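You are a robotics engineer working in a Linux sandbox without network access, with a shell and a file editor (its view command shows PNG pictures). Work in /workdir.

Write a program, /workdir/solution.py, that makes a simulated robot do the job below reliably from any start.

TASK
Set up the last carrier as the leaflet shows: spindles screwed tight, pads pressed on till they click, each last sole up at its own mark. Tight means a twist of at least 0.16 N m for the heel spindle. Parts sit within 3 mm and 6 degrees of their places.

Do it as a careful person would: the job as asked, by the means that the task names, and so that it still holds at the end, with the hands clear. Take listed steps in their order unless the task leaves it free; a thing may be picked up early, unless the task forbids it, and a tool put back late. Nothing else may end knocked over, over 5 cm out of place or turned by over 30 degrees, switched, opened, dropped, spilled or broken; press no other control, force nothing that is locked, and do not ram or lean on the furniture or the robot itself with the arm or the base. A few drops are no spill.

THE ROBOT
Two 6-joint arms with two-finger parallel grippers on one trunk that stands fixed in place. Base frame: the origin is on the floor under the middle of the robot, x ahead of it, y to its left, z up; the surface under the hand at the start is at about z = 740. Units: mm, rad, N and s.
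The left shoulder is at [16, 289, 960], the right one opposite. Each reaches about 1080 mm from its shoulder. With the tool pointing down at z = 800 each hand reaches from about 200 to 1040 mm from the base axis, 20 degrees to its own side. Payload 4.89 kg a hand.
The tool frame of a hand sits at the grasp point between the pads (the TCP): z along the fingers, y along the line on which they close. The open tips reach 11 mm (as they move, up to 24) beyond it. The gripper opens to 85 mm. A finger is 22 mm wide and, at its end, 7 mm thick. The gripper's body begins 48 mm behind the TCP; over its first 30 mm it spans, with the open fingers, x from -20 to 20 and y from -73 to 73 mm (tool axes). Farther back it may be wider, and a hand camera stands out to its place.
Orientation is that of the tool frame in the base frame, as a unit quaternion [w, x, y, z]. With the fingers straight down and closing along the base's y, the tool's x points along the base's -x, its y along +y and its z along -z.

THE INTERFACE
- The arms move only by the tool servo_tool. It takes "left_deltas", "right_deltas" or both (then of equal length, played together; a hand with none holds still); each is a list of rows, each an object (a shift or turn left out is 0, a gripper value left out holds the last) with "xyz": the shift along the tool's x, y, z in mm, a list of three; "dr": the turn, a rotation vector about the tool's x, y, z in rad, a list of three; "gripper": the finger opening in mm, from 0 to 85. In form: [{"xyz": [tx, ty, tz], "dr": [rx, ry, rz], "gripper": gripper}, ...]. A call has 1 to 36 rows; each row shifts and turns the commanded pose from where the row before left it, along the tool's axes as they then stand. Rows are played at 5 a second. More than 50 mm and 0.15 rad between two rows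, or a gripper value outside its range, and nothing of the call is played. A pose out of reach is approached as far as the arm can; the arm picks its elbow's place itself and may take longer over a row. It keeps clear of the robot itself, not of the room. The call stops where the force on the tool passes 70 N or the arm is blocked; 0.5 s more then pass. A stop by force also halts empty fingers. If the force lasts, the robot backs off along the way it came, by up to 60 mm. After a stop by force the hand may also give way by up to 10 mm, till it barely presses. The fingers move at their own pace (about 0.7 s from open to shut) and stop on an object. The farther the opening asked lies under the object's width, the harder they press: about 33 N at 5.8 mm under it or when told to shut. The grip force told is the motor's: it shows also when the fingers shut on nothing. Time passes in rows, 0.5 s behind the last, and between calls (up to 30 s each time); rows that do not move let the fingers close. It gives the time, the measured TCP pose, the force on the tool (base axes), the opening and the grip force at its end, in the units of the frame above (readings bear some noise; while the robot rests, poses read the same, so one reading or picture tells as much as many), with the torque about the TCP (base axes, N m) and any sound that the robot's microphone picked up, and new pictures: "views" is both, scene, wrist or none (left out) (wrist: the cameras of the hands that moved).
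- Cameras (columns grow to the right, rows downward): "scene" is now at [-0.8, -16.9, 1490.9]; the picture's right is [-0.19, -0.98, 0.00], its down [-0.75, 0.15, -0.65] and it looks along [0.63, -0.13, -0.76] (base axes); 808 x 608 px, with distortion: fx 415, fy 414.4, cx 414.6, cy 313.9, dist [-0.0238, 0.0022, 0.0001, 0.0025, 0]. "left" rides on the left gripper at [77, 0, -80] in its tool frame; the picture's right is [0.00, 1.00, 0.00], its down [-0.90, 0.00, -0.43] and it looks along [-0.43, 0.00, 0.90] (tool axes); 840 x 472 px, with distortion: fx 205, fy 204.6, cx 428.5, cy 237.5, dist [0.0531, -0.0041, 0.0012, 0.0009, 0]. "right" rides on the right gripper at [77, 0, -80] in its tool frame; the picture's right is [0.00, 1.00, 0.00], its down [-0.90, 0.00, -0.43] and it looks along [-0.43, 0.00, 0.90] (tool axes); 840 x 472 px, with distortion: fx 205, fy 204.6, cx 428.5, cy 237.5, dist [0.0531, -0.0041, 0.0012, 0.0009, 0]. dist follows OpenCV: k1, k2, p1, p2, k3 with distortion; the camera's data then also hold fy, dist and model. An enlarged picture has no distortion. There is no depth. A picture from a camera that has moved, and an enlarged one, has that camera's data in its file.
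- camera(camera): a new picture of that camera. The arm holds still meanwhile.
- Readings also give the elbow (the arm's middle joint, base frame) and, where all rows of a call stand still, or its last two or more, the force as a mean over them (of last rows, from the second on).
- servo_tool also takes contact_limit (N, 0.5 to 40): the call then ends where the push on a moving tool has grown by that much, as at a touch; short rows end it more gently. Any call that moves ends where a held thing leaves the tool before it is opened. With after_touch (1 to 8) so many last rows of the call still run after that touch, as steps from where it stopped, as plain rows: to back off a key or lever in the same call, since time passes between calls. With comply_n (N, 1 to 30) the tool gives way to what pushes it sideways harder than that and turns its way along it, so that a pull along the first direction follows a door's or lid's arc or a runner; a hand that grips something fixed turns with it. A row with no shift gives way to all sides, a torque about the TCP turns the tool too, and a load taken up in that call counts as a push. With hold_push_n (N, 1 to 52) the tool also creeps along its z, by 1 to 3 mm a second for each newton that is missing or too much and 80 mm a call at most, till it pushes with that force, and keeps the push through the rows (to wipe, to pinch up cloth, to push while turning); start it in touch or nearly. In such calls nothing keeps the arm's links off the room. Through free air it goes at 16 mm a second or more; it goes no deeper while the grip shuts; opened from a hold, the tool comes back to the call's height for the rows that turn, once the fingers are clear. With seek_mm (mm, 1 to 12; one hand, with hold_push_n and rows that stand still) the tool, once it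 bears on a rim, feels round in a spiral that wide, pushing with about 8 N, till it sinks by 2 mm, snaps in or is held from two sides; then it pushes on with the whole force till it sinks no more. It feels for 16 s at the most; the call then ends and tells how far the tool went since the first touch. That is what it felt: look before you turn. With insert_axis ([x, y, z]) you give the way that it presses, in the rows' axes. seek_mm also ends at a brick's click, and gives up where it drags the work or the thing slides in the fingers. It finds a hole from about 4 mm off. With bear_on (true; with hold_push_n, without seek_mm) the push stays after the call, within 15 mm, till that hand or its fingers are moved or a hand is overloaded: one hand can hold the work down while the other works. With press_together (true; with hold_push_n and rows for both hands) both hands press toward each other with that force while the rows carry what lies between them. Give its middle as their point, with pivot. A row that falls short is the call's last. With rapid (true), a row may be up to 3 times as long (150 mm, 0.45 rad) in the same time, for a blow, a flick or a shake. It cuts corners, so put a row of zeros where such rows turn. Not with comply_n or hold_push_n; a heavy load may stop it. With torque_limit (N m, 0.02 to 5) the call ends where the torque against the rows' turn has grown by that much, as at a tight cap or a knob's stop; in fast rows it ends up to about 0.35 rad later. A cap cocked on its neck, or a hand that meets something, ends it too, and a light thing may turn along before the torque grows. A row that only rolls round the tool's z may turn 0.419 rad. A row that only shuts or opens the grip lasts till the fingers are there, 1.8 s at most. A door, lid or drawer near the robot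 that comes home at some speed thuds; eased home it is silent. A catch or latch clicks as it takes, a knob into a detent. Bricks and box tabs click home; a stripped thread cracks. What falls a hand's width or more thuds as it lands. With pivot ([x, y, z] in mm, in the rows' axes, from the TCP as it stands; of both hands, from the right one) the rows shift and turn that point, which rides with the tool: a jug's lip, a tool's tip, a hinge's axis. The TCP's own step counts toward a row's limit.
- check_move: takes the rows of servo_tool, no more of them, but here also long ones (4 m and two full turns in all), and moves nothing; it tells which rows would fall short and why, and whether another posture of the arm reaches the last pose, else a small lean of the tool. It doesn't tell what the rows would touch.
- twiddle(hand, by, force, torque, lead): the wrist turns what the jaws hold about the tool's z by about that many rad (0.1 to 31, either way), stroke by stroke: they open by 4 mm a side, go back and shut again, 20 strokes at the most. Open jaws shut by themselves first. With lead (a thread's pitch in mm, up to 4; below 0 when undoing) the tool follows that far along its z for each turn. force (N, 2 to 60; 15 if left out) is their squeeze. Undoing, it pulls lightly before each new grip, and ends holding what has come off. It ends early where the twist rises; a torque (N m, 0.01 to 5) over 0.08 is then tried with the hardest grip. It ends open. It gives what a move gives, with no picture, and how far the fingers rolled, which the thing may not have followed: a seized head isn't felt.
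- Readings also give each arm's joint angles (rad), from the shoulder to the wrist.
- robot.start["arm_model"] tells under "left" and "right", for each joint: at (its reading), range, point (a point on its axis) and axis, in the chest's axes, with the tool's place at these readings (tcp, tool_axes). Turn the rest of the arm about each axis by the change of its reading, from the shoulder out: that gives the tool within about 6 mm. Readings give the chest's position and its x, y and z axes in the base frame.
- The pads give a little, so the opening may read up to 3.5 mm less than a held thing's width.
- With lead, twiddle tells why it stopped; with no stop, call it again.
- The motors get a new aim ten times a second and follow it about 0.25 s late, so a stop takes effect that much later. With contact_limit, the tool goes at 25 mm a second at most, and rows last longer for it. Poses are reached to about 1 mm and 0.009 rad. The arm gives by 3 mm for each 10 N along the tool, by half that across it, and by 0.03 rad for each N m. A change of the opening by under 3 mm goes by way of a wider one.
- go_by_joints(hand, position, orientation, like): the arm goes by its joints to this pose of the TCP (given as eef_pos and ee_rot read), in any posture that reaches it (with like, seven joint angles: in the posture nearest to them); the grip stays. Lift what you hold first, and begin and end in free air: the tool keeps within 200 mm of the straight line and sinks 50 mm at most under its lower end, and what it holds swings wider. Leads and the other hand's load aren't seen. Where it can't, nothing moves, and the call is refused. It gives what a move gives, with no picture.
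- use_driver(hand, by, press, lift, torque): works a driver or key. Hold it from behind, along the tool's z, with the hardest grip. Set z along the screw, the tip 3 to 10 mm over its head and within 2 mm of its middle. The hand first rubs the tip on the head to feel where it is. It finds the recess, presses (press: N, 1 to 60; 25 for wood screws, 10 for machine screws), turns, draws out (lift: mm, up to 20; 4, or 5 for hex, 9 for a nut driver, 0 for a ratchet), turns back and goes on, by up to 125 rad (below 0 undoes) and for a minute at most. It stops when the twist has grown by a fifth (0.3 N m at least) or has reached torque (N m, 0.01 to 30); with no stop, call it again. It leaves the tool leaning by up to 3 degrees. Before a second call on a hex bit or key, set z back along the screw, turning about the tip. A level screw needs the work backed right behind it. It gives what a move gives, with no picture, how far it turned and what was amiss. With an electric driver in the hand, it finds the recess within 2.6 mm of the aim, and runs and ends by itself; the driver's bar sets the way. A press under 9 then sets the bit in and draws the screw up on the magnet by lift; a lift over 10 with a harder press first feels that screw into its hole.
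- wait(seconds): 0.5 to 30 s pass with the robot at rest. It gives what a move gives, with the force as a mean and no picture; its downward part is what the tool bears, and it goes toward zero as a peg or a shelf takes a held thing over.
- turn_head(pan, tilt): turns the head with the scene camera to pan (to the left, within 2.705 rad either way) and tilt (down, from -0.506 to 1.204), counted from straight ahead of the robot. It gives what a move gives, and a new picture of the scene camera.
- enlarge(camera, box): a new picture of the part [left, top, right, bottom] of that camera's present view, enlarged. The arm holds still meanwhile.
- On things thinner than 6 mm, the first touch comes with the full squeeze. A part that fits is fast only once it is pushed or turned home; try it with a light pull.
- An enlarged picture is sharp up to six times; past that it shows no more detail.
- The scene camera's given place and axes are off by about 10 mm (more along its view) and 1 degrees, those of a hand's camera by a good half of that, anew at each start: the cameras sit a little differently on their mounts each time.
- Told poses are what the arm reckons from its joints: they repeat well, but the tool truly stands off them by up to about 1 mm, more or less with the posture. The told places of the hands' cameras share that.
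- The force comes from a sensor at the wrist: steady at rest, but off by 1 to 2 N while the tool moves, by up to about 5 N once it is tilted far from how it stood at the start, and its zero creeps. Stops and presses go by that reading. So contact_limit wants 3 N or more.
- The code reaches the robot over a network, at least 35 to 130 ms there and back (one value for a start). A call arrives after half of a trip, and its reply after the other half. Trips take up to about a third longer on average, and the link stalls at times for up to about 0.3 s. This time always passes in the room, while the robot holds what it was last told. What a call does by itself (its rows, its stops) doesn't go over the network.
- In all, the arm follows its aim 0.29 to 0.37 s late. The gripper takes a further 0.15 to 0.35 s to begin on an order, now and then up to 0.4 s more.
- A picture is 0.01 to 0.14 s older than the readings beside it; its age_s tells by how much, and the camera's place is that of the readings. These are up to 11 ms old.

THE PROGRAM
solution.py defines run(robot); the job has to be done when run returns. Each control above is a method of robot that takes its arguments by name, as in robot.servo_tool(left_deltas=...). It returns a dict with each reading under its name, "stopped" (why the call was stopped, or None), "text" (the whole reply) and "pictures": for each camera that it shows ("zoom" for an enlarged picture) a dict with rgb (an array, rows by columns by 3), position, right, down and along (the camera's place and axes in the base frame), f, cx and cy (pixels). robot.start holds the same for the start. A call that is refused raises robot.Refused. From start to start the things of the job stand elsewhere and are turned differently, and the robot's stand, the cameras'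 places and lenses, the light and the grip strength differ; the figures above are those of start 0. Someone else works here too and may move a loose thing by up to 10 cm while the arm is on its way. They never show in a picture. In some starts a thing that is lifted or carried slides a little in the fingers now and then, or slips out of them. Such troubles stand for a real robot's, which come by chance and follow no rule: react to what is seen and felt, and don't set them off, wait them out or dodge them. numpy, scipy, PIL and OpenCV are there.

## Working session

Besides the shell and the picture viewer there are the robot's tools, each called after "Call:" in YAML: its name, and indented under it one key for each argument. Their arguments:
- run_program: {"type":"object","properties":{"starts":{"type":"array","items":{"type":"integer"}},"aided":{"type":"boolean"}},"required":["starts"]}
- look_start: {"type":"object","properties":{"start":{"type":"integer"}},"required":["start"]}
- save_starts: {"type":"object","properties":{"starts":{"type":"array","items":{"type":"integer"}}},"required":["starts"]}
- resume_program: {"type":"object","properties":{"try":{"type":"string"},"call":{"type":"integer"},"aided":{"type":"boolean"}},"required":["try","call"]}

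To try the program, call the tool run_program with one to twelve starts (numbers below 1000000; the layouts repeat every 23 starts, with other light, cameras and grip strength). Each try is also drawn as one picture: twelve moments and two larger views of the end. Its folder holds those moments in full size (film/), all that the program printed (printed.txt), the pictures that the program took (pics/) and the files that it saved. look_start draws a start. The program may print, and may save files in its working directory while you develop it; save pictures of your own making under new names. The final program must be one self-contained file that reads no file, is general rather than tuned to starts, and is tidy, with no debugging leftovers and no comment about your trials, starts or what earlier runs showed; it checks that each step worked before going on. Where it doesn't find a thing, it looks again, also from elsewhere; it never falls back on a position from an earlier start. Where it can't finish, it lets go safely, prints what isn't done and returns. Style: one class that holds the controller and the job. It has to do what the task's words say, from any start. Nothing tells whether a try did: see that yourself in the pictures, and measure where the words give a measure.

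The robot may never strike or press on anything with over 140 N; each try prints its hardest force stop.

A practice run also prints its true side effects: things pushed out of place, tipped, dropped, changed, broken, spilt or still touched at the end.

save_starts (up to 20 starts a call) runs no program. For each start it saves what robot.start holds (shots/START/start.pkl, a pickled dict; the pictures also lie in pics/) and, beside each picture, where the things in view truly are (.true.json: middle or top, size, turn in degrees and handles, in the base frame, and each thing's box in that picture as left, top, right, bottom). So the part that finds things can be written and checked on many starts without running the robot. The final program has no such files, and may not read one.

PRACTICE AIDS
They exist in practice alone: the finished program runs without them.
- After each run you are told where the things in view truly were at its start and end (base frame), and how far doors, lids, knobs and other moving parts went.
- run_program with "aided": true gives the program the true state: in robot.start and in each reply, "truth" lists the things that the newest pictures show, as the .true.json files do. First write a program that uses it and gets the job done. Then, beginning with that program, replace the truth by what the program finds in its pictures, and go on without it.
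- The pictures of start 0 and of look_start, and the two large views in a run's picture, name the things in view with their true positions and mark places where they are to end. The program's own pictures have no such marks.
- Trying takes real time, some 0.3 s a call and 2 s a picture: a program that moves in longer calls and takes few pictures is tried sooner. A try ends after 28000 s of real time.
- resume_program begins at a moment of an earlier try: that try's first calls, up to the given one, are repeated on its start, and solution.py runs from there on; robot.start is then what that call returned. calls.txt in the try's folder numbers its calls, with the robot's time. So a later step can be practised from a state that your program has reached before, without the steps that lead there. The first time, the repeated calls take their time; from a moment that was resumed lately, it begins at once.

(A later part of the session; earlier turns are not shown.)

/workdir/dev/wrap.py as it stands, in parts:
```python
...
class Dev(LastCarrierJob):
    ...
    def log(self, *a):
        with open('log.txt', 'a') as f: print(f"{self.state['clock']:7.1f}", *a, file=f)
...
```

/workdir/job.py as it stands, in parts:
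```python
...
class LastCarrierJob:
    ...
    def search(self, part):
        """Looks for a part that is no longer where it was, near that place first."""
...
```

Call:
run_program:
  starts: [0,2,3,7]
  aided: true

```text
start 0: the program ran to its end; ended at 722 s after 315 calls; force stops 0; side effects: none; picture: runs/014_start0/film.png
truly, at the start (base frame, mm): carrier plate middle [760.0, -146.0, 763.0], turned -134.0 degrees; toe post middle [448.0, -204.0, 799.0], turned -134.0 degrees; left-foot yellow last middle [960.0, 51.0, 779.0], turned -52.0 degrees; toe post middle [406.0, -247.0, 799.0], turned -134.0 degrees; right-foot yellow last middle [476.0, -442.0, 779.0], turned -37.0 degrees; toe post middle [364.0, -290.0, 799.0], turned -134.0 degrees; left-foot blue last middle [1050.0, 144.0, 779.0], turned -52.0 degrees; toe post middle [322.0, -333.0, 799.0], turned -134.0 degrees; right-foot blue last middle [567.0, -349.0, 779.0], turned -37.0 degrees; lot tag middle [630.0, -18.0, 774.0], turned -134.0 degrees; heel spindle middle [938.0, 296.0, 800.0], turned -134.0 degrees; toe pad middle [760.0, 144.0, 757.0], turned 146.0 degrees; heel spindle middle [896.0, 253.0, 800.0], turned -134.0 degrees; toe pad middle [699.0, 83.0, 757.0], turned -12.0 degrees; heel spindle middle [854.0, 210.0, 800.0], turned -134.0 degrees; toe pad middle [488.0, -103.0, 754.0], turned -82.0 degrees
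truly, at the end (base frame, mm): carrier plate middle [760.0, -146.0, 763.0], turned -134.0 degrees; toe post middle [925.0, -90.0, 791.0], turned 146.0 degrees; left-foot yellow last middle [959.0, 51.0, 779.0], turned -52.0 degrees; toe post middle [853.0, -164.0, 791.0], turned -134.0 degrees; right-foot yellow last middle [476.0, -442.0, 779.0], turned -37.0 degrees; toe post middle [779.0, -238.0, 791.0], turned -135.0 degrees; left-foot blue last middle [1050.0, 144.0, 779.0], turned -52.0 degrees; toe post middle [707.0, -313.0, 791.0], turned -133.0 degrees; right-foot blue last middle [567.0, -349.0, 779.0], turned -37.0 degrees; lot tag middle [724.0, -8.0, 759.0], turned 137.0 degrees; heel spindle middle [938.0, 296.0, 800.0], turned -134.0 degrees; toe pad middle [779.0, -238.0, 832.0], turned 116.0 degrees; heel spindle middle [896.0, 253.0, 800.0], turned -134.0 degrees; toe pad middle [925.0, -90.0, 832.0], turned -41.0 degrees; heel spindle middle [854.0, 210.0, 800.0], turned -134.0 degrees; toe pad middle [488.0, -103.0, 754.0], turned -82.0 degrees
survey 45 139; p-156 66 193; p-52 86 235; p52 108 275; p156 127 307; d-156 FAILED RuntimeError('the pad did not click')
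d-52 FAILED RuntimeError('the pad does not go in')
d52 FAILED RuntimeError('the pad did not click')
d156 FAILED RuntimeError('a pad was not found again')
t0 FAILED RuntimeError('the tag does not stay put in the fingers')
wall 1287.3663277626038

start 2: the program crashed; ended at 681 s after 296 calls; force stops 0; side effects: none; picture: runs/014_start2/film.png
truly, at the start (base frame, mm): carrier plate middle [690.0, -68.0, 763.0], turned -135.0 degrees; toe post middle [378.0, -123.0, 799.0], turned -135.0 degrees; left-foot yellow last middle [892.0, 127.0, 779.0], turned -53.0 degrees; toe post middle [335.0, -166.0, 799.0], turned -135.0 degrees; right-foot yellow last middle [403.0, -362.0, 779.0], turned -37.0 degrees; toe post middle [293.0, -208.0, 799.0], turned -135.0 degrees; left-foot blue last middle [984.0, 218.0, 779.0], turned -53.0 degrees; toe post middle [250.0, -250.0, 799.0], turned -135.0 degrees; right-foot blue last middle [496.0, -269.0, 779.0], turned -37.0 degrees; lot tag middle [561.0, 61.0, 774.0], turned -135.0 degrees; heel spindle middle [873.0, 372.0, 800.0], turned -135.0 degrees; toe pad middle [660.0, 206.0, 757.0], turned 66.0 degrees; heel spindle middle [830.0, 329.0, 800.0], turned -135.0 degrees; toe pad middle [681.0, 148.0, 757.0], turned 176.0 degrees; heel spindle middle [788.0, 287.0, 800.0], turned -135.0 degrees; toe pad middle [536.0, 4.0, 757.0], turned 124.0 degrees
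truly, at the end (base frame, mm): carrier plate middle [690.0, -68.0, 763.0], turned -135.0 degrees; toe post middle [378.0, -123.0, 799.0], turned -135.0 degrees; left-foot yellow last middle [892.0, 127.0, 779.0], turned -53.0 degrees; toe post middle [855.0, -14.0, 791.0], turned -105.0 degrees; right-foot yellow last middle [403.0, -362.0, 779.0], turned -37.0 degrees; toe post middle [636.0, -234.0, 791.0], turned -120.0 degrees; left-foot blue last middle [983.0, 218.0, 779.0], turned -53.0 degrees; toe post middle [250.0, -250.0, 799.0], turned -135.0 degrees; right-foot blue last middle [495.0, -269.0, 779.0], turned -37.0 degrees; lot tag middle [561.0, 61.0, 774.0], turned -135.0 degrees; heel spindle middle [543.0, -141.0, 792.0], turned 179.0 degrees; toe pad middle [660.0, 206.0, 757.0], turned 66.0 degrees; heel spindle middle [830.0, 329.0, 800.0], turned -135.0 degrees; toe pad middle [636.0, -234.0, 832.0], turned 115.0 degrees; heel spindle middle [788.0, 287.0, 800.0], turned -135.0 degrees; toe pad middle [536.0, 4.0, 757.0], turned 124.0 degrees
survey 54 157; s156 127 316; s-156 193 445; p156 213 486; p-156 231 523; d156 FAILED RuntimeError('the pad did not click')
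d-156 FAILED RuntimeError('a pad was not found again')
Traceback (most recent call last):
  File "solution.py", line 1593, in run
    try: step(arg); j.save(name)
         ~~~~^^^^^
  File "solution.py", line 1293, in set_pad
    hand, part = self.fetch('pad', shifted(post.pose, shoulder * UP))
                 ~~~~~~~~~~^^^^^^^^^^^^^^^^^^^^^^^^^^^^^^^^^^^^^^^^^^
  File "solution.py", line 1163, in fetch
    self.pick(hand, part, T)
    ~~~~~~~~~^^^^^^^^^^^^^^^
  File "solution.py", line 1018, in pick
    self.search(part)
    ~~~~~~~~~~~^^^^^^
  File "solution.py", line 946, in search
    raise RuntimeError(f'a {part.kind} was not found again')
RuntimeError: a pad was not found again

During handling of the above exception, another exception occurred:

Traceback (most recent call last):
  File "solution.py", line 1599, in run
    j.rise(h, 40)
    ~~~~~~^^^^^^^
  File "solution.py", line 501, in rise
    self.move(hand, shifted(T, max(heights, default=0) * UP), step=step)
    ~~~~~~~~~^^^^^^^^^^^^^^^^^^^^^^^^^^^^^^^^^^^^^^^^^^^^^^^^^^^^^^^^^^^
  File "solution.py", line 442, in move
    raise RuntimeError(f'the {hand} arm did not get to its goal')
RuntimeError: the left arm did not get to its goal

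start 3: the program ran to its end; ended at 206 s after 68 calls; force stops 0; side effects: none; picture: runs/014_start3/film.png
truly, at the start (base frame, mm): carrier plate middle [832.0, -68.0, 763.0], turned -135.0 degrees; toe post middle [519.0, -123.0, 799.0], turned -135.0 degrees; left-foot yellow last middle [1033.0, 127.0, 779.0], turned -53.0 degrees; toe post middle [477.0, -166.0, 799.0], turned -135.0 degrees; right-foot yellow last middle [545.0, -362.0, 779.0], turned -37.0 degrees; toe post middle [434.0, -208.0, 799.0], turned -135.0 degrees; left-foot blue last middle [1125.0, 218.0, 779.0], turned -53.0 degrees; toe post middle [392.0, -250.0, 799.0], turned -135.0 degrees; right-foot blue last middle [637.0, -269.0, 779.0], turned -37.0 degrees; lot tag middle [703.0, 61.0, 774.0], turned -135.0 degrees; heel spindle middle [1014.0, 372.0, 800.0], turned -135.0 degrees; toe pad middle [868.0, 189.0, 757.0], turned -20.0 degrees; heel spindle middle [972.0, 329.0, 800.0], turned -135.0 degrees; toe pad middle [728.0, 114.0, 757.0], turned -30.0 degrees; heel spindle middle [929.0, 287.0, 800.0], turned -135.0 degrees; toe pad middle [663.0, 22.0, 757.0], turned 76.0 degrees
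truly, at the end (base frame, mm): carrier plate middle [832.0, -68.0, 763.0], turned -135.0 degrees; toe post middle [519.0, -123.0, 799.0], turned -135.0 degrees; left-foot yellow last middle [912.0, -8.0, 793.0], turned -53.0 degrees; toe post middle [477.0, -166.0, 799.0], turned -135.0 degrees; right-foot yellow last middle [545.0, -362.0, 779.0], turned -37.0 degrees; toe post middle [434.0, -208.0, 799.0], turned -135.0 degrees; left-foot blue last middle [1125.0, 218.0, 779.0], turned -53.0 degrees; toe post middle [392.0, -250.0, 799.0], turned -135.0 degrees; right-foot blue last middle [637.0, -269.0, 779.0], turned -37.0 degrees; lot tag middle [703.0, 61.0, 774.0], turned -135.0 degrees; heel spindle middle [1014.0, 372.0, 800.0], turned -135.0 degrees; toe pad middle [867.0, 187.0, 757.0], turned -18.0 degrees; heel spindle middle [972.0, 329.0, 800.0], turned -135.0 degrees; toe pad middle [728.0, 114.0, 757.0], turned -30.0 degrees; heel spindle middle [929.0, 287.0, 800.0], turned -135.0 degrees; toe pad middle [663.0, 22.0, 757.0], turned 76.0 degrees
survey 44 134; yL 57 179; drag 65 201; bL FAILED RuntimeError('the left arm did not get to its goal')
wall 342.05021023750305

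start 7: the program crashed; ended at 489 s after 212 calls; force stops 0; side effects: none; picture: runs/014_start7/film.png
truly, at the start (base frame, mm): carrier plate middle [486.0, 490.0, 763.0], turned -90.0 degrees; toe post middle [304.0, 230.0, 799.0], turned -90.0 degrees; left-foot yellow last middle [491.0, 770.0, 779.0], turned -8.0 degrees; toe post middle [304.0, 170.0, 799.0], turned -90.0 degrees; right-foot yellow last middle [491.0, 80.0, 779.0], turned 8.0 degrees; toe post middle [304.0, 110.0, 799.0], turned -90.0 degrees; left-foot blue last middle [491.0, 900.0, 779.0], turned -8.0 degrees; toe post middle [304.0, 50.0, 799.0], turned -90.0 degrees; right-foot blue last middle [491.0, 210.0, 779.0], turned 8.0 degrees; lot tag middle [304.0, 490.0, 774.0], turned -90.0 degrees; heel spindle middle [304.0, 930.0, 800.0], turned -90.0 degrees; toe pad middle [290.0, 649.0, 757.0], turned -64.0 degrees; heel spindle middle [304.0, 870.0, 800.0], turned -90.0 degrees; toe pad middle [285.0, 597.0, 757.0], turned 175.0 degrees; heel spindle middle [304.0, 810.0, 800.0], turned -90.0 degrees; toe pad middle [289.0, 353.0, 757.0], turned -36.0 degrees
truly, at the end (base frame, mm): carrier plate middle [486.0, 490.0, 763.0], turned -90.0 degrees; toe post middle [304.0, 230.0, 799.0], turned -90.0 degrees; left-foot yellow last middle [491.0, 770.0, 779.0], turned -8.0 degrees; toe post middle [304.0, 170.0, 799.0], turned -90.0 degrees; right-foot yellow last middle [491.0, 80.0, 779.0], turned 8.0 degrees; toe post middle [304.0, 110.0, 799.0], turned -90.0 degrees; left-foot blue last middle [491.0, 900.0, 779.0], turned -8.0 degrees; toe post middle [681.0, 217.0, 750.0], turned -34.0 degrees; right-foot blue last middle [491.0, 210.0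, 779.0], turned 8.0 degrees; lot tag middle [304.0, 490.0, 774.0], turned -90.0 degrees; heel spindle middle [434.0, 334.0, 792.0], turned -23.0 degrees; toe pad middle [290.0, 649.0, 757.0], turned -64.0 degrees; heel spindle middle [304.0, 870.0, 800.0], turned -90.0 degrees; toe pad middle [285.0, 597.0, 757.0], turned 175.0 degrees; heel spindle middle [434.0, 646.0, 792.0], turned 21.0 degrees; toe pad middle [289.0, 353.0, 757.0], turned -36.0 degrees
survey 51 146; s156 124 309; s-156 199 452; p156 FAILED RuntimeError('the left arm did not get to its goal')
Traceback (most recent call last):
  File "solution.py", line 1593, in run
    try: step(arg); j.save(name)
         ~~~~^^^^^
  File "solution.py", line 1280, in set_post
    self.insert(hand, self.line_up(hand, hole, np.eye(4)), 9, 6)
                      ~~~~~~~~~~~~^^^^^^^^^^^^^^^^^^^^^^^
  File "solution.py", line 1107, in line_up
    self.move(hand, shifted(T, (part.depth + 16) * UP), step=25)
    ~~~~~~~~~^^^^^^^^^^^^^^^^^^^^^^^^^^^^^^^^^^^^^^^^^^^^^^^^^^^
  File "solution.py", line 442, in move
    raise RuntimeError(f'the {hand} arm did not get to its goal')
RuntimeError: the left arm did not get to its goal

During handling of the above exception, another exception occurred:

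Traceback (most recent call last):
  File "solution.py", line 1599, in run
    j.rise(h, 40)
    ~~~~~~^^^^^^^
  File "solution.py", line 501, in rise
    self.move(hand, shifted(T, max(heights, default=0) * UP), step=step)
    ~~~~~~~~~^^^^^^^^^^^^^^^^^^^^^^^^^^^^^^^^^^^^^^^^^^^^^^^^^^^^^^^^^^^
  File "solution.py", line 442, in move
    raise RuntimeError(f'the {hand} arm did not get to its goal')
RuntimeError: the left arm did not get to its goal
```

```bash
cd /workdir; awk '/SAVED survey/{f=1} f' runs/014_start0/log.txt | grep -v "travel/move\|File \"\|~~~\|\^\^\^" | cut -c1-250 | sed 's/  */ /g' | head -190 | tail -160
```

```text
 202.8 fit settle post 0.80 [ 320.22 -182.53 8. ] moved [ 1.04 0.16 -0. ] [-0. 0. 0.]
 204.5 69 fetch/pick/move r 4 [ 320.23 -182.97 109.27] F [ 0.7 -0.2 1.3] M [0.06 0.17 0.02] w 36.0 0.0
 207.4 70 fetch/pick/feel r 11 {'contact_limit': 7} [ 319.95 -182.54 56.57] F [-0. -0.3 0.9] M [ 0.06 -0.01 0.01] w 36.0 0.0
 208.8 71 fetch/pick/move r 3 [ 319.95 -182.54 56.57] F [0. 0.2 1. ] M [ 0.01 -0.01 0.01] w 36.0 0.1
 210.3 72 pick/take/fingers r 2 [ 320.02 -182.61 56.57] F [-0.1 -0.4 1.2] M [ 0.04 -0. 0. ] w 19.4 32.9
 210.3 73 look right pick/take
 210.3 sight note_hold post 0.79 in tool [ 0.14 -1.12 49.05] moved [ 0.19 -1.13 0.47] [-0. -0. -0.]
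 212.7 74 take/rise/move r 7 [ 320.02 -182.61 93.17] F [ 0.9 -1. -0.8] M [ 0.2 0.13 -0.02] w 19.4 33.1
 216.3 76 look right set_post/line_up
 216.3 sight check_hold post 0.72 in tool [ 0.12 -1.14 49.04] moved [-0.01 -0.02 -0. ] [-0. 0. -0.]
 216.3 sight check_hold post 0.91 in tool [-2.37 -1.04 50.97] moved [-2.33 0.06 1.93] [-0. -0.01 -0. ]
 218.5 78 look right set_post/line_up
 218.5 sight check_hold post 0.88 in tool [-2.34 -1.05 51. ] moved [ 0.03 -0.01 0.03] [-0. 0. 0.]
 218.5 fit line_up hole 1.00 [-52.55 78.63 -0. ] moved [-0.55 0.13 -0. ] [-0. -0. -0.]
 220.2 79 set_post/line_up/move r 4 [-50.03 78.48 77.47] F [-0.2 0.4 -0.4] M [-0.09 -0.03 0.02] w 19.4 32.7
 221.8 80 set_post/line_up/move r 4 [-51.19 76.52 68.07] F [0.7 0.2 0.1] M [-0.03 0.09 0.02] w 19.4 33.1
 221.8 OFFSET [2.5 0. 0. ]
 223.2 81 insert/insert/move r 3 [-48.55 78.4 66.47] F [ 0.2 -0. 0.1] M [0.1 0.06 0. ] w 19.4 32.8
 225.2 82 insert/insert/feel r 10 {'contact_limit': 9} [-48.55 78.4 61.37] F [ 0.8 -0.5 1.1] M [0.07 0.11 0. ] w 19.4 33.1 stopped in row 7 (right hand): the force on the tool changed by as much as was asked; the commanded pose now lies on the 
 231.8 83 insert/insert/seek r 3 {'hold_push_n': 10, 'seek_mm': 4, 'insert_axis': [-0.009906720875390245, -0.0013495532978584088, 0.9999500165445239]} [-52.09 78.29 48.47] F [ 0.7 -0.9 6.4] M [0.04 0.2 0. ] w 19.4 32.9 the right tool went since
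 233.4 84 set_post/let_go/fingers r 2 [-52.09 78.29 48.47] F [ 1.3 -0. 0.7] M [ 0.09 0.24 -0.02] w 36.0 0.0
 235.2 85 confirm/rise/move r 5 [-52.23 78.44 113.17] F [ 1. -0.4 0.9] M [ 0. 0.14 -0.02] w 36.0 0.1
 235.2 86 look right confirm/view_of
 235.2 fit confirm post 0.78 [-51.53 78.77 -0. ] moved [ 1.02 0.14 -0. ] [0. 0. 0.]
 235.2 SAVED p-52 at call 86
 241.5 88 look right pick/view_of
 241.5 fit settle post 0.80 [ 380.27 -182.86 8. ] moved [-2.01 -0.15 -0. ] [-0. 0. -0.]
 243.2 89 fetch/pick/move r 4 [ 380.34 -182.58 109.07] F [ 0.9 -0.3 0.9] M [0.1 0.18 0.02] w 36.0 0.1
 246.1 90 fetch/pick/feel r 11 {'contact_limit': 7} [ 380.27 -182.36 57.47] F [1.1 0.2 0.9] M [-0.01 0.14 0. ] w 36.0 0.0
 247.5 91 fetch/pick/move r 3 [ 380.62 -183.15 57.57] F [ 1.6 -0.1 1.3] M [0.06 0.28 0.01] w 36.0 0.2
 249.2 92 pick/take/fingers r 2 [ 380.69 -183.22 57.67] F [ 1.2 -0.5 1.6] M [0.03 0.04 0. ] w 20.2 32.6
 249.2 93 look right pick/take
 249.2 sight note_hold post 0.75 in tool [-0.04 -1.4 49.77] moved [ 0.41 -1.41 0.2 ] [-0. 0. 0.]
 251.6 94 take/rise/move r 7 [ 380.9 -183.29 93.17] F [ 0.9 -0. -1.2] M [-0.1 0.14 -0.01] w 20.2 32.8
 255.0 96 look right set_post/line_up
 255.0 sight check_hold post 0.64 in tool [-0.04 -1.42 49.78] moved [ 0. -0.02 0.01] [-0. -0. 0.]
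 255.0 sight check_hold post 0.88 in tool [-2.07 -1.36 51.47] moved [-1.23 0.03 1.71] [-0. -0.02 0. ]
 257.0 98 look right set_post/line_up
 257.0 sight check_hold post 0.69 in tool [-2.07 -1.29 51.47] moved [-0. 0.07 -0. ] [ 0. 0. -0.]
 257.0 sight check_hold post 0.85 in tool [-2.18 -0.99 51.53] moved [-0.28 0.37 0.06] [-0. 0. -0.]
 259.1 100 look right set_post/line_up
 259.1 sight check_hold post 0.80 in tool [-2.17 -0.96 51.55] moved [0.01 0.03 0.02] [-0. -0. -0.]
 259.1 sight check_hold post 0.86 in tool [-3.37 -0.86 54.32] moved [-1.88 0.13 2.78] [-0. 0.02 -0. ]
 259.1 fit line_up hole 0.97 [51.63 78.87 0. ] moved [-0.37 0.37 0. ] [ 0. 0. -0.]
 261.4 101 set_post/line_up/move r 4 [52.64 78.45 78.17] F [ 0.4 0. -0.5] M [0.02 0.04 0. ] w 20.2 32.6
 263.0 102 set_post/line_up/move r 4 [53.27 77.66 68.47] F [ 0.8 0.3 -0.2] M [0.06 0.11 0.02] w 20.2 32.2
 263.0 OFFSET [ 0. -3. 0.]
 264.3 103 insert/insert/move r 3 [53.25 75.26 66.97] F [ 0.8 0. -0. ] M [-0.03 0.16 0. ] w 20.2 32.8
 266.2 104 insert/insert/feel r 10 {'contact_limit': 9} [53.04 75.33 63.47] F [1.2 0.1 1.4] M [-0.01 0.16 0.01] w 20.2 32.7 stopped in row 6 (right hand): the force on the tool changed by as much as was asked; the commanded pose now lies on the ro
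 272.0 105 insert/insert/seek r 3 {'hold_push_n': 10, 'seek_mm': 4, 'insert_axis': [-0.01998526201910338, -0.002119709599784829, 0.999798027670209]} [51.57 77.26 50.47] F [ 1. -0.2 6.5] M [0.19 0.16 0.02] w 20.2 33.1 the right tool went since the 
 273.6 106 set_post/let_go/fingers r 2 [51.57 77.26 50.47] F [ 1.2 -0.9 0.8] M [0.11 0.25 0.01] w 36.0 0.1
 275.3 107 confirm/rise/move r 5 [ 51.64 77.33 115.77] F [ 0.7 -0.1 0.6] M [-0.03 0.07 -0.02] w 36.0 0.1
 275.3 108 look right confirm/view_of
 275.3 fit confirm post 0.81 [51.78 78.27 -0. ] moved [ 0.16 -0.61 -0. ] [0. 0. 0.]
 275.3 SAVED p52 at call 108
 280.0 110 look right pick/view_of
 280.0 fit settle post 0.78 [ 440.11 -182.85 8. ] moved [ 0.92 0.6 -0. ] [-0. 0. 0.]
 281.7 111 fetch/pick/move r 4 [ 439.11 -182.39 108.77] F [-0.1 -0.3 1.3] M [0.07 0.06 0.03] w 36.0 0.0
 284.6 112 fetch/pick/feel r 11 {'contact_limit': 7} [ 439.88 -182.75 56.37] F [0.9 0.4 1.1] M [-0.03 0.13 0.01] w 36.0 0.0
 286.0 113 fetch/pick/move r 3 [ 439.54 -181.97 57.47] F [0.8 0.2 0.5] M [-0.03 0.1 0. ] w 36.0 0.0
 287.8 114 pick/take/fingers r 2 [ 439.53 -182.25 57.47] F [ 0.5 -0.4 0.6] M [-0.05 0.11 0.01] w 19.4 33.1
 287.8 115 look right pick/take
 287.8 sight note_hold post 0.76 in tool [-5.81 -1.22 50.58] moved [-0.8 -1.23 1.35] [-0. 0. -0.]
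 290.1 116 take/rise/move r 7 [ 440.1 -182.4 93.27] F [ 1.1 -0.5 -1. ] M [ 0.07 0.17 -0.01] w 19.4 33.1
 293.3 118 look right set_post/line_up
 293.3 sight check_hold post 0.72 in tool [-5.84 -1.2 50.55] moved [-0.03 0.02 -0.03] [-0. 0. -0.]
 293.3 sight check_hold post 0.87 in tool [-6.94 -1.1 50.6 ] moved [-0.8 0.11 0.06] [-0. -0.01 -0. ]
 295.3 120 look right set_post/line_up
 295.3 sight check_hold post 0.86 in tool [-6.93 -1.06 50.61] moved [0.01 0.03 0.01] [-0. -0. -0.]
 295.3 fit line_up hole 1.00 [155.38 78.6 0. ] moved [-0.62 0.1 0. ] [-0. 0. 0.]
 297.2 121 set_post/line_up/move r 4 [155.04 78.42 76.67] F [ 0.4 0.1 -0.5] M [0.11 0.02 0.04] w 19.4 32.6
 298.8 122 set_post/line_up/move r 4 [155.18 78.27 66.67] F [ 0.5 0.3 -0.9] M [-0.07 0.07 -0.01] w 19.4 32.9
 298.8 OFFSET [0. 0. 0.]
 300.1 123 insert/insert/move r 3 [155.4 79.61 64.97] F [ 0.9 0.3 -0.5] M [-0.03 0.13 0. ] w 19.4 32.7
 302.9 124 insert/insert/feel r 10 {'contact_limit': 9} [154.96 77.92 49.17] F [ 1.4 -0.6 5.8] M [-0.09 0.12 -0.01] w 19.4 32.7
 305.5 125 set_post/let_go/fingers r 2 [154.89 77.99 49.07] F [1. 0.5 1.7] M [-0.01 0.15 0. ] w 36.0 0.0
 307.2 126 confirm/rise/move r 5 [154.75 78.42 112.57] F [ 0.7 -0.1 0.9] M [-0.05 0.05 -0.02] w 36.0 0.0
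 307.2 127 look right confirm/view_of
 307.2 fit confirm post 0.91 [156.44 78.39 -0. ] moved [ 1.05 -0.21 -0. ] [ 0. 0. -0.]
 307.2 SAVED p156 at call 127
 314.7 129 look right pick/view_of
 314.7 fit settle pad 0.96 [-121.25 -204.67 -12. ] moved [-0.16 -0.68 0. ] [ 0. -0. -0.]
 316.8 130 fetch/pick/move r 6 [-118.76 -203.83 67.67] F [ 0.2 -0.1 1. ] M [-0.02 -0.02 0.02] w 43.9 0.2
 319.7 131 fetch/pick/feel r 11 {'contact_limit': 7} [-119.83 -204.74 16.17] F [1.3 0.4 1.1] M [-0.02 0.18 0.02] w 43.9 0.1
 321.1 132 fetch/pick/move r 3 [-119.2 -205.1 15.67] F [ 0.8 -0.5 1.3] M [0.09 0.13 0.01] w 43.9 0.1
 322.6 133 pick/take/fingers r 2 [-119.06 -205.1 15.77] F [ 0.8 -0.6 1.3] M [0.06 0.12 0.01] w 29.9 33.0
 322.6 134 look right pick/take
 322.6 sight note_hold pad 0.98 in tool [ 0.97 -0.54 28.42] moved [-0.36 -0.54 0.7 ] [-0. 0. 0.]
 324.9 135 take/rise/move r 6 [-119.2 -204.96 40.47] F [0.6 0.5 0.3] M [-0.09 0.12 0. ] w 29.9 32.9
 327.7 137 look right set_pad/line_up
 327.7 sight check_hold pad 0.81 in tool [ 0.9 -0.54 28.38] moved [-0.07 -0. -0.04] [-0. -0. -0.]
 327.7 sight check_hold pad 0.92 in tool [ 0.73 -0.55 28.2 ] moved [-0.48 -0.02 -0.19] [-0. 0.03 0. ]
 327.7 fit line_up post 0.78 [-155.16 77.46 -0. ] moved [ 0.41 0.08 -0. ] [ 0. -0. 0.]
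 329.5 138 set_pad/line_up/move r 3 [-153.51 76.48 114.47] F [ 0.2 -0. 0.3] M [-0.02 -0.01 0.01] w 29.9 32.7
 331.1 139 set_pad/line_up/move r 4 [-153.58 75.98 104.67] F [ 0.8 -0.1 1.6] M [ 0.06 0.11 -0.01] w 29.9 33.1
 331.1 OFFSET [0. 0. 0.]
 332.4 140 insert/insert/move r 3 [-153.44 76.26 103.67] F [0.1 0.1 0.7] M [0. 0.01 0.01] w 29.9 32.9
 335.0 141 insert/insert/feel r 9 {'contact_limit': 14} [-154.08 76.34 90.77] F [ 1.3 -0.8 6.6] M [-0.08 0.14 0. ] w 29.9 33.0 heard: snap
 337.0 142 set_pad/let_go/fingers r 2 [-154.15 76.27 90.67] F [0.9 0. 0.8] M [-0.03 0.17 0.01] w 43.9 0.0
 338.3 143 press_pad/rise/move r 3 [-153.01 76.68 116.57] F [ 1.1 -0.3 1. ] M [-0.01 0.14 0. ] w 43.9 0.0
 339.7 144 set_pad/press_pad/move r 3 [-162.51 81.8 119.97] F [ 1.1 -0.4 0.8] M [ 0.07 0.1 -0.01] w 0.0 26.5
 341.1 145 set_pad/press_pad/move r 3 [-162.37 81.8 113.77] F [ 0.3 -0.5 0.9] M [0.12 0.02 0.01] w 0.0 27.1
 344.3 146 set_pad/press_pad/feel r 15 {'contact_limit': 22} [-162.16 81.02 105.17] F [ 1.4 -0.6 2.5] M [-0.01 0.13 0.01] w 0.0 23.1 stopped in row 13 (right hand): the force on the tool changed by as much as was asked; the commanded pose now 
 346.5 147 set_pad/press_pad/feel r 11 {'contact_limit': 18} [-161.95 80.8 105.17] F [ 0.7 -0. 3.3] M [0.01 0.09 0. ] w 0.0 23.1 stopped in row 8 (right hand): the force on the tool changed by as much as was asked; the commanded pose now lies
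 348.6 148 set_pad/press_pad/feel r 11 {'contact_limit': 15} [-161.95 80.8 105.17] F [ 1.2 -0.6 4. ] M [0.06 0.11 0. ] w 0.0 23.0 stopped in row 7 (right hand): the force on the tool changed by as much as was asked; the commanded pose now lies
 348.6 FAILED Traceback (most recent call last):
 try: step(arg); j.save(name)
 def g(*a): j.off = np.array(v, float); f(*a)
 self.press_pad(hand, part)
 raise RuntimeError('the pad did not click')
RuntimeError: the pad did not click

 350.1 149 run/rise/move l 4 [-270.47 -786.99 398.95] F [-0.5 0.3 -0.2] M [-0.07 -0.15 -0.01] w 85.3 0.1
 351.7 150 run/rise/move r 4 [-162.16 81.16 144.37] F [ 0.8 -0.3 0.3] M [ 0.03 0.03 -0.01] w 0.0 26.1
 360.6 153 look right pick/view_of
 360.6 fit settle pad 0.99 [ 200.73 -155.57 -12. ] moved [-0.08 -0.53 -0. ] [-0. -0. -0.]
 362.9 154 fetch/pick/move r 7 [ 200.43 -155.89 67.07] F [ 0.5 -0.3 1.6] M [0.05 0.06 0.01] w 44.3 0.1
 365.8 155 fetch/pick/feel r 11 {'contact_limit': 7} [ 200.57 -155.61 13.67] F [-0. -0.3 1.3] M [0.06 0.01 0.02] w 44.3 0.0
 367.3 156 fetch/pick/move r 3 [ 200.64 -155.82 14.47] F [ 0.7 -0.7 1.1] M [0.14 0.18 0. ] w 44.3 0.0
 368.9 157 pick/take/fingers r 2 [ 200.64 -155.82 14.57] F [ 0.6 -0.4 1.6] M [0.04 0.11 0. ] w 29.9 32.8
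 368.9 158 look right pick/take
 368.9 sight note_hold pad 0.99 in tool [-0.63 -0.81 27.23] moved [-0.59 -0.81 0.76] [-0. 0. -0.]
 371.2 159 take/rise/move r 6 [ 201.06 -155.97 39.87] F [ 0.8 -0.4 0.1] M [ 0.05 0.09 -0.03] w 29.9 32.4
 374.2 161 look right set_pad/line_up
 374.2 sight check_hold pad 0.86 in tool [-0.58 -0.82 27.27] moved [ 0.05 -0.02 0.04] [0. 0. 0.]
 374.2 fit line_up post 0.84 [-51.57 78.75 -0. ] moved [-0.04 -0.03 -0. ] [0. 0. 0.]
 375.9 162 set_pad/line_up/move r 4 [-51.87 78.36 113.27] F [0.6 0.2 0.5] M [-0.07 0.11 0.01] w 29.9 33.0
 377.5 163 set_pad/line_up/move r 4 [-50.81 78.99 103.77] F [ 0.4 -0.4 0.8] M [0.11 0.12 0.01] w 29.9 33.2
 377.5 OFFSET [2.5 0. 0. ]
 378.9 164 insert/insert/move r 3 [-49.54 78.69 102.57] F [ 0.3 -0.2 0.9] M [0.04 0.04 0. ] w 29.9 32.6
 381.4 165 insert/insert/feel r 9 {'contact_limit': 14} [-50.17 79.19 97.57] F [ 0.9 -0.8 2.1] M [0.09 0.08 0.01] w 29.9 32.9 stopped in row 9 (right hand): the force on the tool changed by as much as was asked; the commanded pose now lies on the
 398.7 166 insert/insert/seek r 3 {'hold_push_n': 10, 'seek_mm': 4, 'insert_axis': [0.0053988146993273955, 0.004777181462936866, 0.9999740153309545]} [-50.95 78.71 97.27] F [ 0.7 -0.2 8.5] M [0.14 0.13 0.01] w 29.9 33.3 the right tool went since 
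 400.1 167 insert/insert/move r 3 [-50.88 78.78 97.27] F [ 1.3 -0.5 5.2] M [0.09 0.12 0.01] w 29.9 33.1
 401.7 168 insert/insert/move r 4 [-47.43 77.54 100.47] F [ 1. -0. 0.4] M [ 0.02 0.11 -0.01] w 29.9 32.9
 403.9 169 insert/insert/feel r 8 {'contact_limit': 14} [-48.55 78.26 97.37] F [1.1 0.2 1.6] M [-0.03 0.08 0. ] w 29.9 33.1 stopped in row 8 (right hand): the force on the tool changed by as much as was asked; the commanded pose now lies on the
 405.3 170 insert/insert/move r 3 [-47.71 77.54 99.77] F [ 0.6 -0.5 0.1] M [ 0.13 0.07 -0.01] w 29.9 32.4
 406.9 171 insert/insert/move r 4 [-50.02 79.47 102.17] F [ 0.9 -0.5 -0.2] M [0.04 0.13 0.01] w 29.9 32.7
 409.1 172 insert/insert/feel r 8 {'contact_limit': 14} [-50.8 79.84 97.17] F [ 0.8 -0.1 2.5] M [-0.02 0.05 0.01] w 29.9 32.7 stopped in row 8 (right hand): the force on the tool changed by as much as was asked; the commanded pose now lies on 
 410.5 173 insert/insert/move r 3 [-50.45 79.62 99.47] F [ 0.7 -0.3 0.6] M [ 0.07 0.1 -0.02] w 29.9 32.8
 411.8 174 insert/insert/move r 3 [-48.25 79.67 102.57] F [0.9 0. 0.3] M [-0.03 0.07 -0.01] w 29.9 32.8
 414.3 175 insert/insert/feel r 9 {'contact_limit': 14} [-48.32 80.02 97.17] F [ 0.8 -0.4 2.5] M [0.05 0.09 0.02] w 29.9 32.7 stopped in row 9 (right hand): the force on the tool changed by as much as was asked; the commanded pose now lies on the
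 415.7 176 insert/insert/move r 3 [-48.39 79.95 99.77] F [ 1.1 -0.6 1.1] M [0.1 0.17 0. ] w 29.9 32.7
 417.0 177 insert/insert/move r 3 [-49.55 77.7 102.77] F [ 0.9 -0.6 0.5] M [0.12 0.06 0. ] w 29.9 32.2
 419.5 178 insert/insert/feel r 9 {'contact_limit': 14} [-50.04 78.2 97.37] F [ 0.6 -0.4 1.7] M [0.06 0.03 0.01] w 29.9 32.8 stopped in row 9 (right hand): the force on the tool changed by as much as was asked; the commanded pose now lies on the
 420.9 179 insert/insert/move r 3 [-49.48 77.21 99.77] F [ 0.5 -0.1 -0.4] M [0.08 0.03 0. ] w 29.9 32.9
 422.2 180 insert/insert/move r 3 [-47.07 77.61 102.07] F [ 0.6 -0.5 0. ] M [ 0.07 0.1 -0.01] w 29.9 33.1
 424.6 181 insert/insert/feel r 8 {'contact_limit': 14} [-47.49 77.89 97.17] F [ 1.6 -0.4 1.1] M [0.02 0.19 0. ] w 29.9 32.9 stopped in row 8 (right hand): the force on the tool changed by as much as was asked; the commanded pose now lies on the
 426.0 182 insert/insert/move r 3 [-46.72 77.53 99.77] F [ 0.6 -0.9 0.1] M [ 0.11 0.11 -0.02] w 29.9 32.2
 427.5 183 insert/insert/move r 4 [-50.45 79.76 102.57] F [ 1.3 -0.5 0.7] M [0.09 0.19 0.02] w 29.9 32.5
 429.9 184 insert/insert/feel r 9 {'contact_limit': 14} [-51.86 80.06 97.37] F [ 1. -0. 2.9] M [-0.01 0.09 0.01] w 29.9 32.8 stopped in row 9 (right hand): the force on the tool changed by as much as was asked; the commanded pose now lies on 
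 431.3 185 insert/insert/move r 3 [-52.07 80.13 99.87] F [ 0.7 -0.3 1. ] M [0.04 0.13 0. ] w 29.9 32.8
 433.0 186 insert/insert/move r 4 [-46.71 78.95 102.17] F [0.6 0.1 0.3] M [-0.04 0.1 -0.01] w 29.9 32.0
 435.2 187 insert/insert/feel r 8 {'contact_limit': 14} [-47.2 79.02 97.37] F [ 1.5 -0.6 2.5] M [0.06 0.17 0.02] w 29.9 33.0 stopped in row 8 (right hand): the force on the tool changed by as much as was asked; the commanded pose now lies on the
 436.6 188 insert/insert/move r 3 [-46.49 79.44 99.77] F [ 0.9 -0.2 0.1] M [-0.01 0.13 0. ] w 29.9 32.7
 438.2 189 insert/insert/move r 4 [-51.1 77.72 101.87] F [ 0.7 -0.2 0.4] M [0.06 0.08 0. ] w 29.9 32.7
 440.5 190 insert/insert/feel r 8 {'contact_limit': 14} [-51.59 78.78 97.27] F [ 0.2 -0.8 1.7] M [0.06 0.01 0.01] w 29.9 32.7 stopped in row 8 (right hand): the force on the tool changed by as much as was asked; the commanded pose now lies on the
 441.9 191 insert/insert/move r 3 [-50.88 78.35 99.87] F [ 0.4 -0.7 0.4] M [0.08 0.03 0.01] w 29.9 33.1
 443.3 192 insert/insert/move r 3 [-48.14 77.12 102.37] F [ 0.5 -0.6 0.5] M [ 0.14 0.03 -0.01] w 29.9 32.9
 445.6 193 insert/insert/feel r 8 {'contact_limit': 14} [-49.06 77.2 97.27] F [ 1.1 -0.5 1.8] M [0.06 0.1 0.02] w 29.9 32.9 stopped in row 8 (right hand): the force on the tool changed by as much as was asked; the commanded pose now lies on the
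 446.9 194 insert/insert/move r 3 [-48.78 76.49 99.77] F [0.5 0.1 0.1] M [0.01 0.08 0. ] w 29.9 32.9
```

```bash
cd /workdir; cat > lg <<'EOF'
#!/usr/bin/env python3
import sys,re
run,a,b=sys.argv[1],int(sys.argv[2]),int(sys.argv[3]); pat=sys.argv[4] if len(sys.argv)>4 else ''; mom=len(sys.argv)>5
n=0
for l in open(f'/workdir/runs/{run}/log.txt'):
    m=re.match(r'\s*[\d.]+ (\d+) ',l)
    if m: n=int(m.group(1))
    if not a<=n<=b or not re.match(r'\s*[\d.]+ ',l): continue
    if pat.startswith('!'):
        if re.search(pat[1:],l): continue
    elif pat and not re.search(pat,l): continue
    l=re.sub(r'^\s*[\d.]+ ','',l.rstrip()); l=re.sub(r'\w+/(\w+/\w+) ',r'\1 ',l)
    l=re.sub(r'stopped in row (\d+) \(\w+ hand\): the force on the tool changed by as much as was asked.*?(?=heard|the \w+ tool went|$)',r'TOUCH\1 ',l)
    l=re.sub(r", 'insert_axis': \[.*?\]",'',l); l=l.replace("'contact_limit': ",'')
    if not mom: l=re.sub(r' M \[.*?\]','',l)
    l=re.sub(r'(-?\d+\.\d\d+)(?=[^\]]*\] F)',lambda m:f'{float(m.group(1)):.1f}',l)
    l=re.sub(r'-0\.(?=[ \]])','0',l); l=re.sub(r'(\d)\.(?=[ \]])',r'\1',l); l=re.sub(r' +',' ',l).replace('[ ','[').replace(' ]',']')
    print(l[:260])
EOF
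chmod +x lg; ./lg 014_start0 166 166; echo; ./lg 014_start0 205 320 '!travel/|rise|look'; echo; ./lg 014_start2 232 296 '!travel/|rise|look'
```

```text
166 insert/seek r 3 {'hold_push_n': 10, 'seek_mm': 4} [-51.0 78.7 97.3] F [0.7 -0.2 8.5] w 29.9 33.3 the right tool went since the first touch: [0.7, 0.6, 0.0]

205 insert/feel r 8 {14} [-48.7 81.5 97.4] F [1.2 -0.6 2.2] w 29.9 32.7 TOUCH8 
206 insert/move r 3 [-47.1 81.3 99.4] F [0.6 -0.3 0] w 29.9 32.5
207 insert/move r 4 [-50.3 76.2 102.9] F [1 -0.1 0.3] w 29.9 32.9
208 insert/feel r 9 {14} [-51.0 76.2 97.3] F [1.6 0.1 2] w 29.9 32.4 TOUCH9 
209 insert/move r 3 [-50.9 76.2 99.6] F [0.8 -0.1 0.7] w 29.9 32.7
FAILED Traceback (most recent call last):
211 let_go/fingers r 2 [-51.0 76.2 99.6] F [0.8 -0.3 0.3] w 43.9 0.1
 fit settle pad 0.00 [-50.9 76.31 0] moved [0 0 0] [0 0 0]
 fit settle pad 0.00 [-50.9 80.1 -2.03] moved [0 0 0] [0 0 0]
 fit settle pad 0.00 [-54.18 78.2 -2.03] moved [0 0 0] [0 0 0]
 fit settle pad 0.00 [-54.18 74.42 -2.03] moved [0 0 0] [0 0 0]
 fit settle pad 0.00 [-50.9 72.52 -2.03] moved [0 0 0] [0 0 0]
 fit settle pad 0.00 [-47.62 74.42 -2.03] moved [0 0 0] [0 0 0]
 fit settle pad 0.00 [-47.62 78.2 -2.03] moved [0 0 0] [0 0 0]
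 fit settle pad 0.54 [159.38 -221.61 -12] moved [0.66 1.88 0] [0 0 0]
 fit settle pad 0.98 [159.6 -220.86 -13.9] moved [0.92 -1.33 0.03] [0.03 0 0]
 fit settle pad 0.97 [-207.05 -203.62 -12] moved [0.01 -0.8 0] [0 0 0]
222 pick/move r 7 [-206.8 -203.9 66.7] F [0.3 -0.2 1.2] w 44.3 0.1
223 pick/feel r 11 {7} [-206.9 -203.8 14.5] F [1.1 -0.8 1] w 44.3 0.1
224 pick/move r 3 [-206.9 -203.7 14.8] F [1.1 -0.5 0.7] w 44.3 0.0
225 take/fingers r 2 [-206.8 -203.7 14.7] F [1 -0.1 1.4] w 29.9 32.4
 sight note_hold pad 0.98 in tool [-0.35 -0.32 27.48] moved [-0.23 -0.32 0.71] [0 0 0]
 sight check_hold pad 0.86 in tool [-0.41 -0.34 27.44] moved [-0.06 -0.02 -0.04] [0 0 0]
 fit line_up post 0.95 [51.76 78.4 0] moved [-0.02 0.14 0] [0 0 0]
230 line_up/move r 4 [51.9 78.4 114.0] F [0.1 -0.2 0.9] w 29.9 33.0
231 line_up/move r 4 [51.7 78.2 104.1] F [0.8 0.2 0.6] w 29.9 32.2
OFFSET [0 -3 0]
232 insert/move r 3 [51.8 75.2 102.4] F [0.6 0.1 0.4] w 29.9 32.7
233 insert/feel r 8 {14} [51.5 75.6 97.7] F [0.8 0.1 2.9] w 29.9 32.5 TOUCH8 
234 insert/seek r 3 {'hold_push_n': 10, 'seek_mm': 4} [52.1 75.4 97.6] F [0.9 -0.2 8.5] w 29.9 32.3 the right tool went since the first touch: [-0.1, -0.3, 0.0]
235 insert/move r 3 [51.8 75.2 97.7] F [0.9 -0.3 3.2] w 29.9 32.5
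236 insert/move r 4 [53.7 75.5 101.7] F [0.2 -0.3 0.5] w 29.9 32.8
237 insert/feel r 8 {14} [52.5 75.5 98.0] F [1.4 0.7 2.3] w 29.9 33.4 TOUCH7 
238 insert/move r 3 [53.0 75.0 100.9] F [1.1 0.2 0.5] w 29.9 32.5
239 insert/move r 3 [51.3 76.3 102.1] F [1.4 -0.2 -0.2] w 29.9 33.0
240 insert/feel r 8 {14} [49.9 75.9 97.6] F [0.9 -0.4 2.4] w 29.9 32.9 TOUCH8 
241 insert/move r 3 [51.0 75.7 99.9] F [0.9 0 1.1] w 29.9 32.1
242 insert/move r 3 [52.1 76.5 103.5] F [0.9 -0.2 0.4] w 29.9 32.7
243 insert/feel r 9 {14} [52.0 77.0 89.8] F [1.7 0 8.5] w 29.9 32.4 heard: snap
244 let_go/fingers r 2 [52.1 76.9 89.8] F [0.7 0.3 0.8] w 43.9 0.0
246 press_pad/move r 3 [51.5 77.9 118.9] F [0.7 0 0.4] w 0.0 26.3
247 press_pad/move r 3 [51.3 77.8 112.7] F [0.7 -0.4 0.8] w 0.0 26.8
248 press_pad/feel r 15 {22} [50.9 78.0 104.4] F [1.7 -0.6 4.1] w 0.0 23.0 TOUCH12 
249 press_pad/feel r 11 {18} [50.9 78.0 104.4] F [1.8 -1.4 3.8] w 0.0 23.8 TOUCH7 
250 press_pad/feel r 11 {15} [51.0 78.0 104.4] F [1.4 -1 2.9] w 0.0 26.8 TOUCH6 
FAILED Traceback (most recent call last):
 fit settle pad 0.00 [51.76 78.4 0] moved [0 0 0] [0 0 0]
 fit settle pad 0.02 [52.07 81.68 -2.02] moved [0.32 -0.53 0] [0 0 0]
 fit settle pad 0.03 [50.11 80.31 -2.01] moved [1.69 0.01 0] [0 0.01 0]
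 fit settle pad 0.02 [52.12 75.47 -2] moved [3.75 -1.06 -0.01] [0 0.01 0]
 fit settle pad 0.00 [51.14 73.86 -2.05] moved [-0.65 -0.78 0] [0 0 0]
 fit settle pad 0.00 [55.04 76.51 -2.03] moved [0 0 0] [0 0 0]
 fit settle pad 0.01 [55.18 78.78 -2.02] moved [0.14 -1.56 0] [0.01 0 0]
FAILED Traceback (most recent call last):
 fit settle tag 0.92 [0.73 -182.68 2] moved [1.68 -1.29 0] [0 0 0.01]
299 pick/move r 5 [0.8 -182.2 88.2] F [0.4 -0.4 0.3] w 22.0 0.0
300 pick/feel r 11 {7} [0.4 -182.4 36.7] F [0.6 -0.1 0.8] w 22.0 0.1
301 pick/move r 3 [0.9 -182.6 35.8] F [0.8 0 1] w 22.0 0.1
302 take/fingers r 2 [0.8 -182.7 35.8] F [0.7 0.2 0.9] w 4.0 29.2
 sight note_hold tag 0.89 in tool [0.9 -0.43 32.21] moved [0.99 -0.43 -1.57] [0 0 0]
 sight check_hold tag 0.68 in tool [0.9 -0.41 32.21] moved [0 0.02 0] [0 0 0]
 sight check_hold tag 0.89 in tool [10.79 -0.42 41.79] moved [4.12 0.01 10.6] [0 0.35 0]
 sight check_hold tag 0.76 in tool [10.79 -0.47 41.78] moved [0 -0.04 0] [0 0 0]
 sight check_hold tag 0.91 in tool [14.85 -0.5 37.6] moved [3.31 -0.08 -3.9] [0 0.05 0]
 sight check_hold tag 0.62 in tool [14.85 -0.51 37.6] moved [0 0 0] [0 0 0]
 sight check_hold tag 0.88 in tool [4.3 -0.51 41.63] moved [-7.78 -0.01 3.14] [0 -0.17 0]
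 sight check_hold tag 0.78 in tool [4.29 -0.5 41.62] moved [0 0.01 0] [0 0 0]
 sight check_hold tag 0.92 in tool [13.87 -0.5 40.59] moved [6.12 0.02 0.16] [0 0.22 0]
FAILED Traceback (most recent call last):
314 let_go/fingers r 2 [-2.1 -100.4 106.6] F [0.8 -0.1 0.6] w 22.0 0.1

 fit settle pad 0.99 [-146.09 -158.92 -12] moved [0.23 0.29 0] [0 0 0]
234 pick/move l 7 [-146.0 -158.2 66.6] F [0.6 0 0.3] w 43.9 0.1
235 pick/feel l 11 {7} [-146.1 -159.3 14.9] F [0.6 -0.6 0.7] w 43.9 0.0
236 pick/move l 3 [-146.1 -159.3 14.6] F [0.6 -0.5 1] w 43.9 0.1
237 take/fingers l 2 [-146.2 -159.2 14.7] F [0.8 -0.7 1.2] w 29.9 33.1
 sight note_hold pad 0.92 in tool [0.76 0.65 26.41] moved [0.35 0.65 -0.2] [0 0 0]
 sight check_hold pad 0.74 in tool [0.8 0.65 26.45] moved [0.04 0.01 0.04] [0 0 0]
 sight check_hold pad 0.88 in tool [-2.36 0.66 28.86] moved [0.19 0.01 3.17] [0 -0.43 0]
 sight check_hold pad 0.91 in tool [-2.35 0.66 28.87] moved [0.01 0 0.01] [0 0 0]
 fit line_up post 0.73 [156.68 77.71 0] moved [-0.51 -0.82 0] [0 0 0]
244 line_up/move l 4 [147.3 75.3 114.0] F [0.3 -0.6 -1.1] w 29.9 32.8
245 line_up/move l 4 [147.2 75.0 104.3] F [1.1 -0.6 -1.3] w 29.9 32.8
OFFSET [0 0 0]
246 insert/move l 3 [148.1 75.4 103.3] F [0.5 -0.7 -0.7] w 29.9 32.8
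247 insert/feel l 8 {14} [147 75.9 97.1] F [0.4 -0.5 -0.2] w 29.9 32.9 TOUCH8 
248 insert/seek l 3 {'hold_push_n': 10, 'seek_mm': 4} [146.2 74.7 91.5] F [-0.4 -0.6 5.8] w 29.9 32.7 the left tool went since the first touch: [-0.2, 0.9, -5.2] stopped in row 3 (left hand): it sank and bears again, or is held from two sides; the commanded po
249 let_go/fingers l 2 [146.2 74.8 91.5] F [0.6 -0.6 -0.8] w 43.9 0.1
251 press_pad/move l 3 [156.8 78.0 121.1] F [0.2 -0.3 -1] w 0.0 26.5
252 press_pad/move l 3 [157.2 77.5 114.9] F [0.5 -0.7 -0.8] w 0.0 26.8
253 press_pad/feel l 15 {22} [156.1 77.7 104.1] F [0.6 -1 1] w 0.0 26.7 heard: snap TOUCH14 
254 press_pad/feel l 10 {18} [156.3 77.5 104.0] F [0 -1.3 -0.8] w 0.0 26.3 TOUCH7 
255 press_pad/feel l 10 {15} [156.3 77.3 104.0] F [1.6 -1.5 0] w 0.0 26.5 TOUCH6 
FAILED Traceback (most recent call last):
 fit settle pad 0.00 [156.68 77.71 0] moved [0 0 0] [0 0 0]
 fit settle pad 0.01 [157.95 79.77 -2] moved [1.3 -1.78 0] [0.01 0.01 0]
 fit settle pad 0.08 [150.2 78.16 -2.06] moved [-3.29 -1.49 0] [0.01 -0.01 0]
 fit settle pad 0.02 [151.26 76.44 -2.04] moved [-2.18 0.64 0] [0 -0.01 0]
 fit settle pad 0.00 [156.68 73.92 -2.03] moved [0 0 0] [0 0 0]
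 fit settle pad 0.00 [159.96 75.81 -2.03] moved [0 0 0] [0 0 0]
 fit settle pad 0.00 [159.96 79.6 -2.03] moved [0 0 0] [0 0 0]
FAILED Traceback (most recent call last):
```

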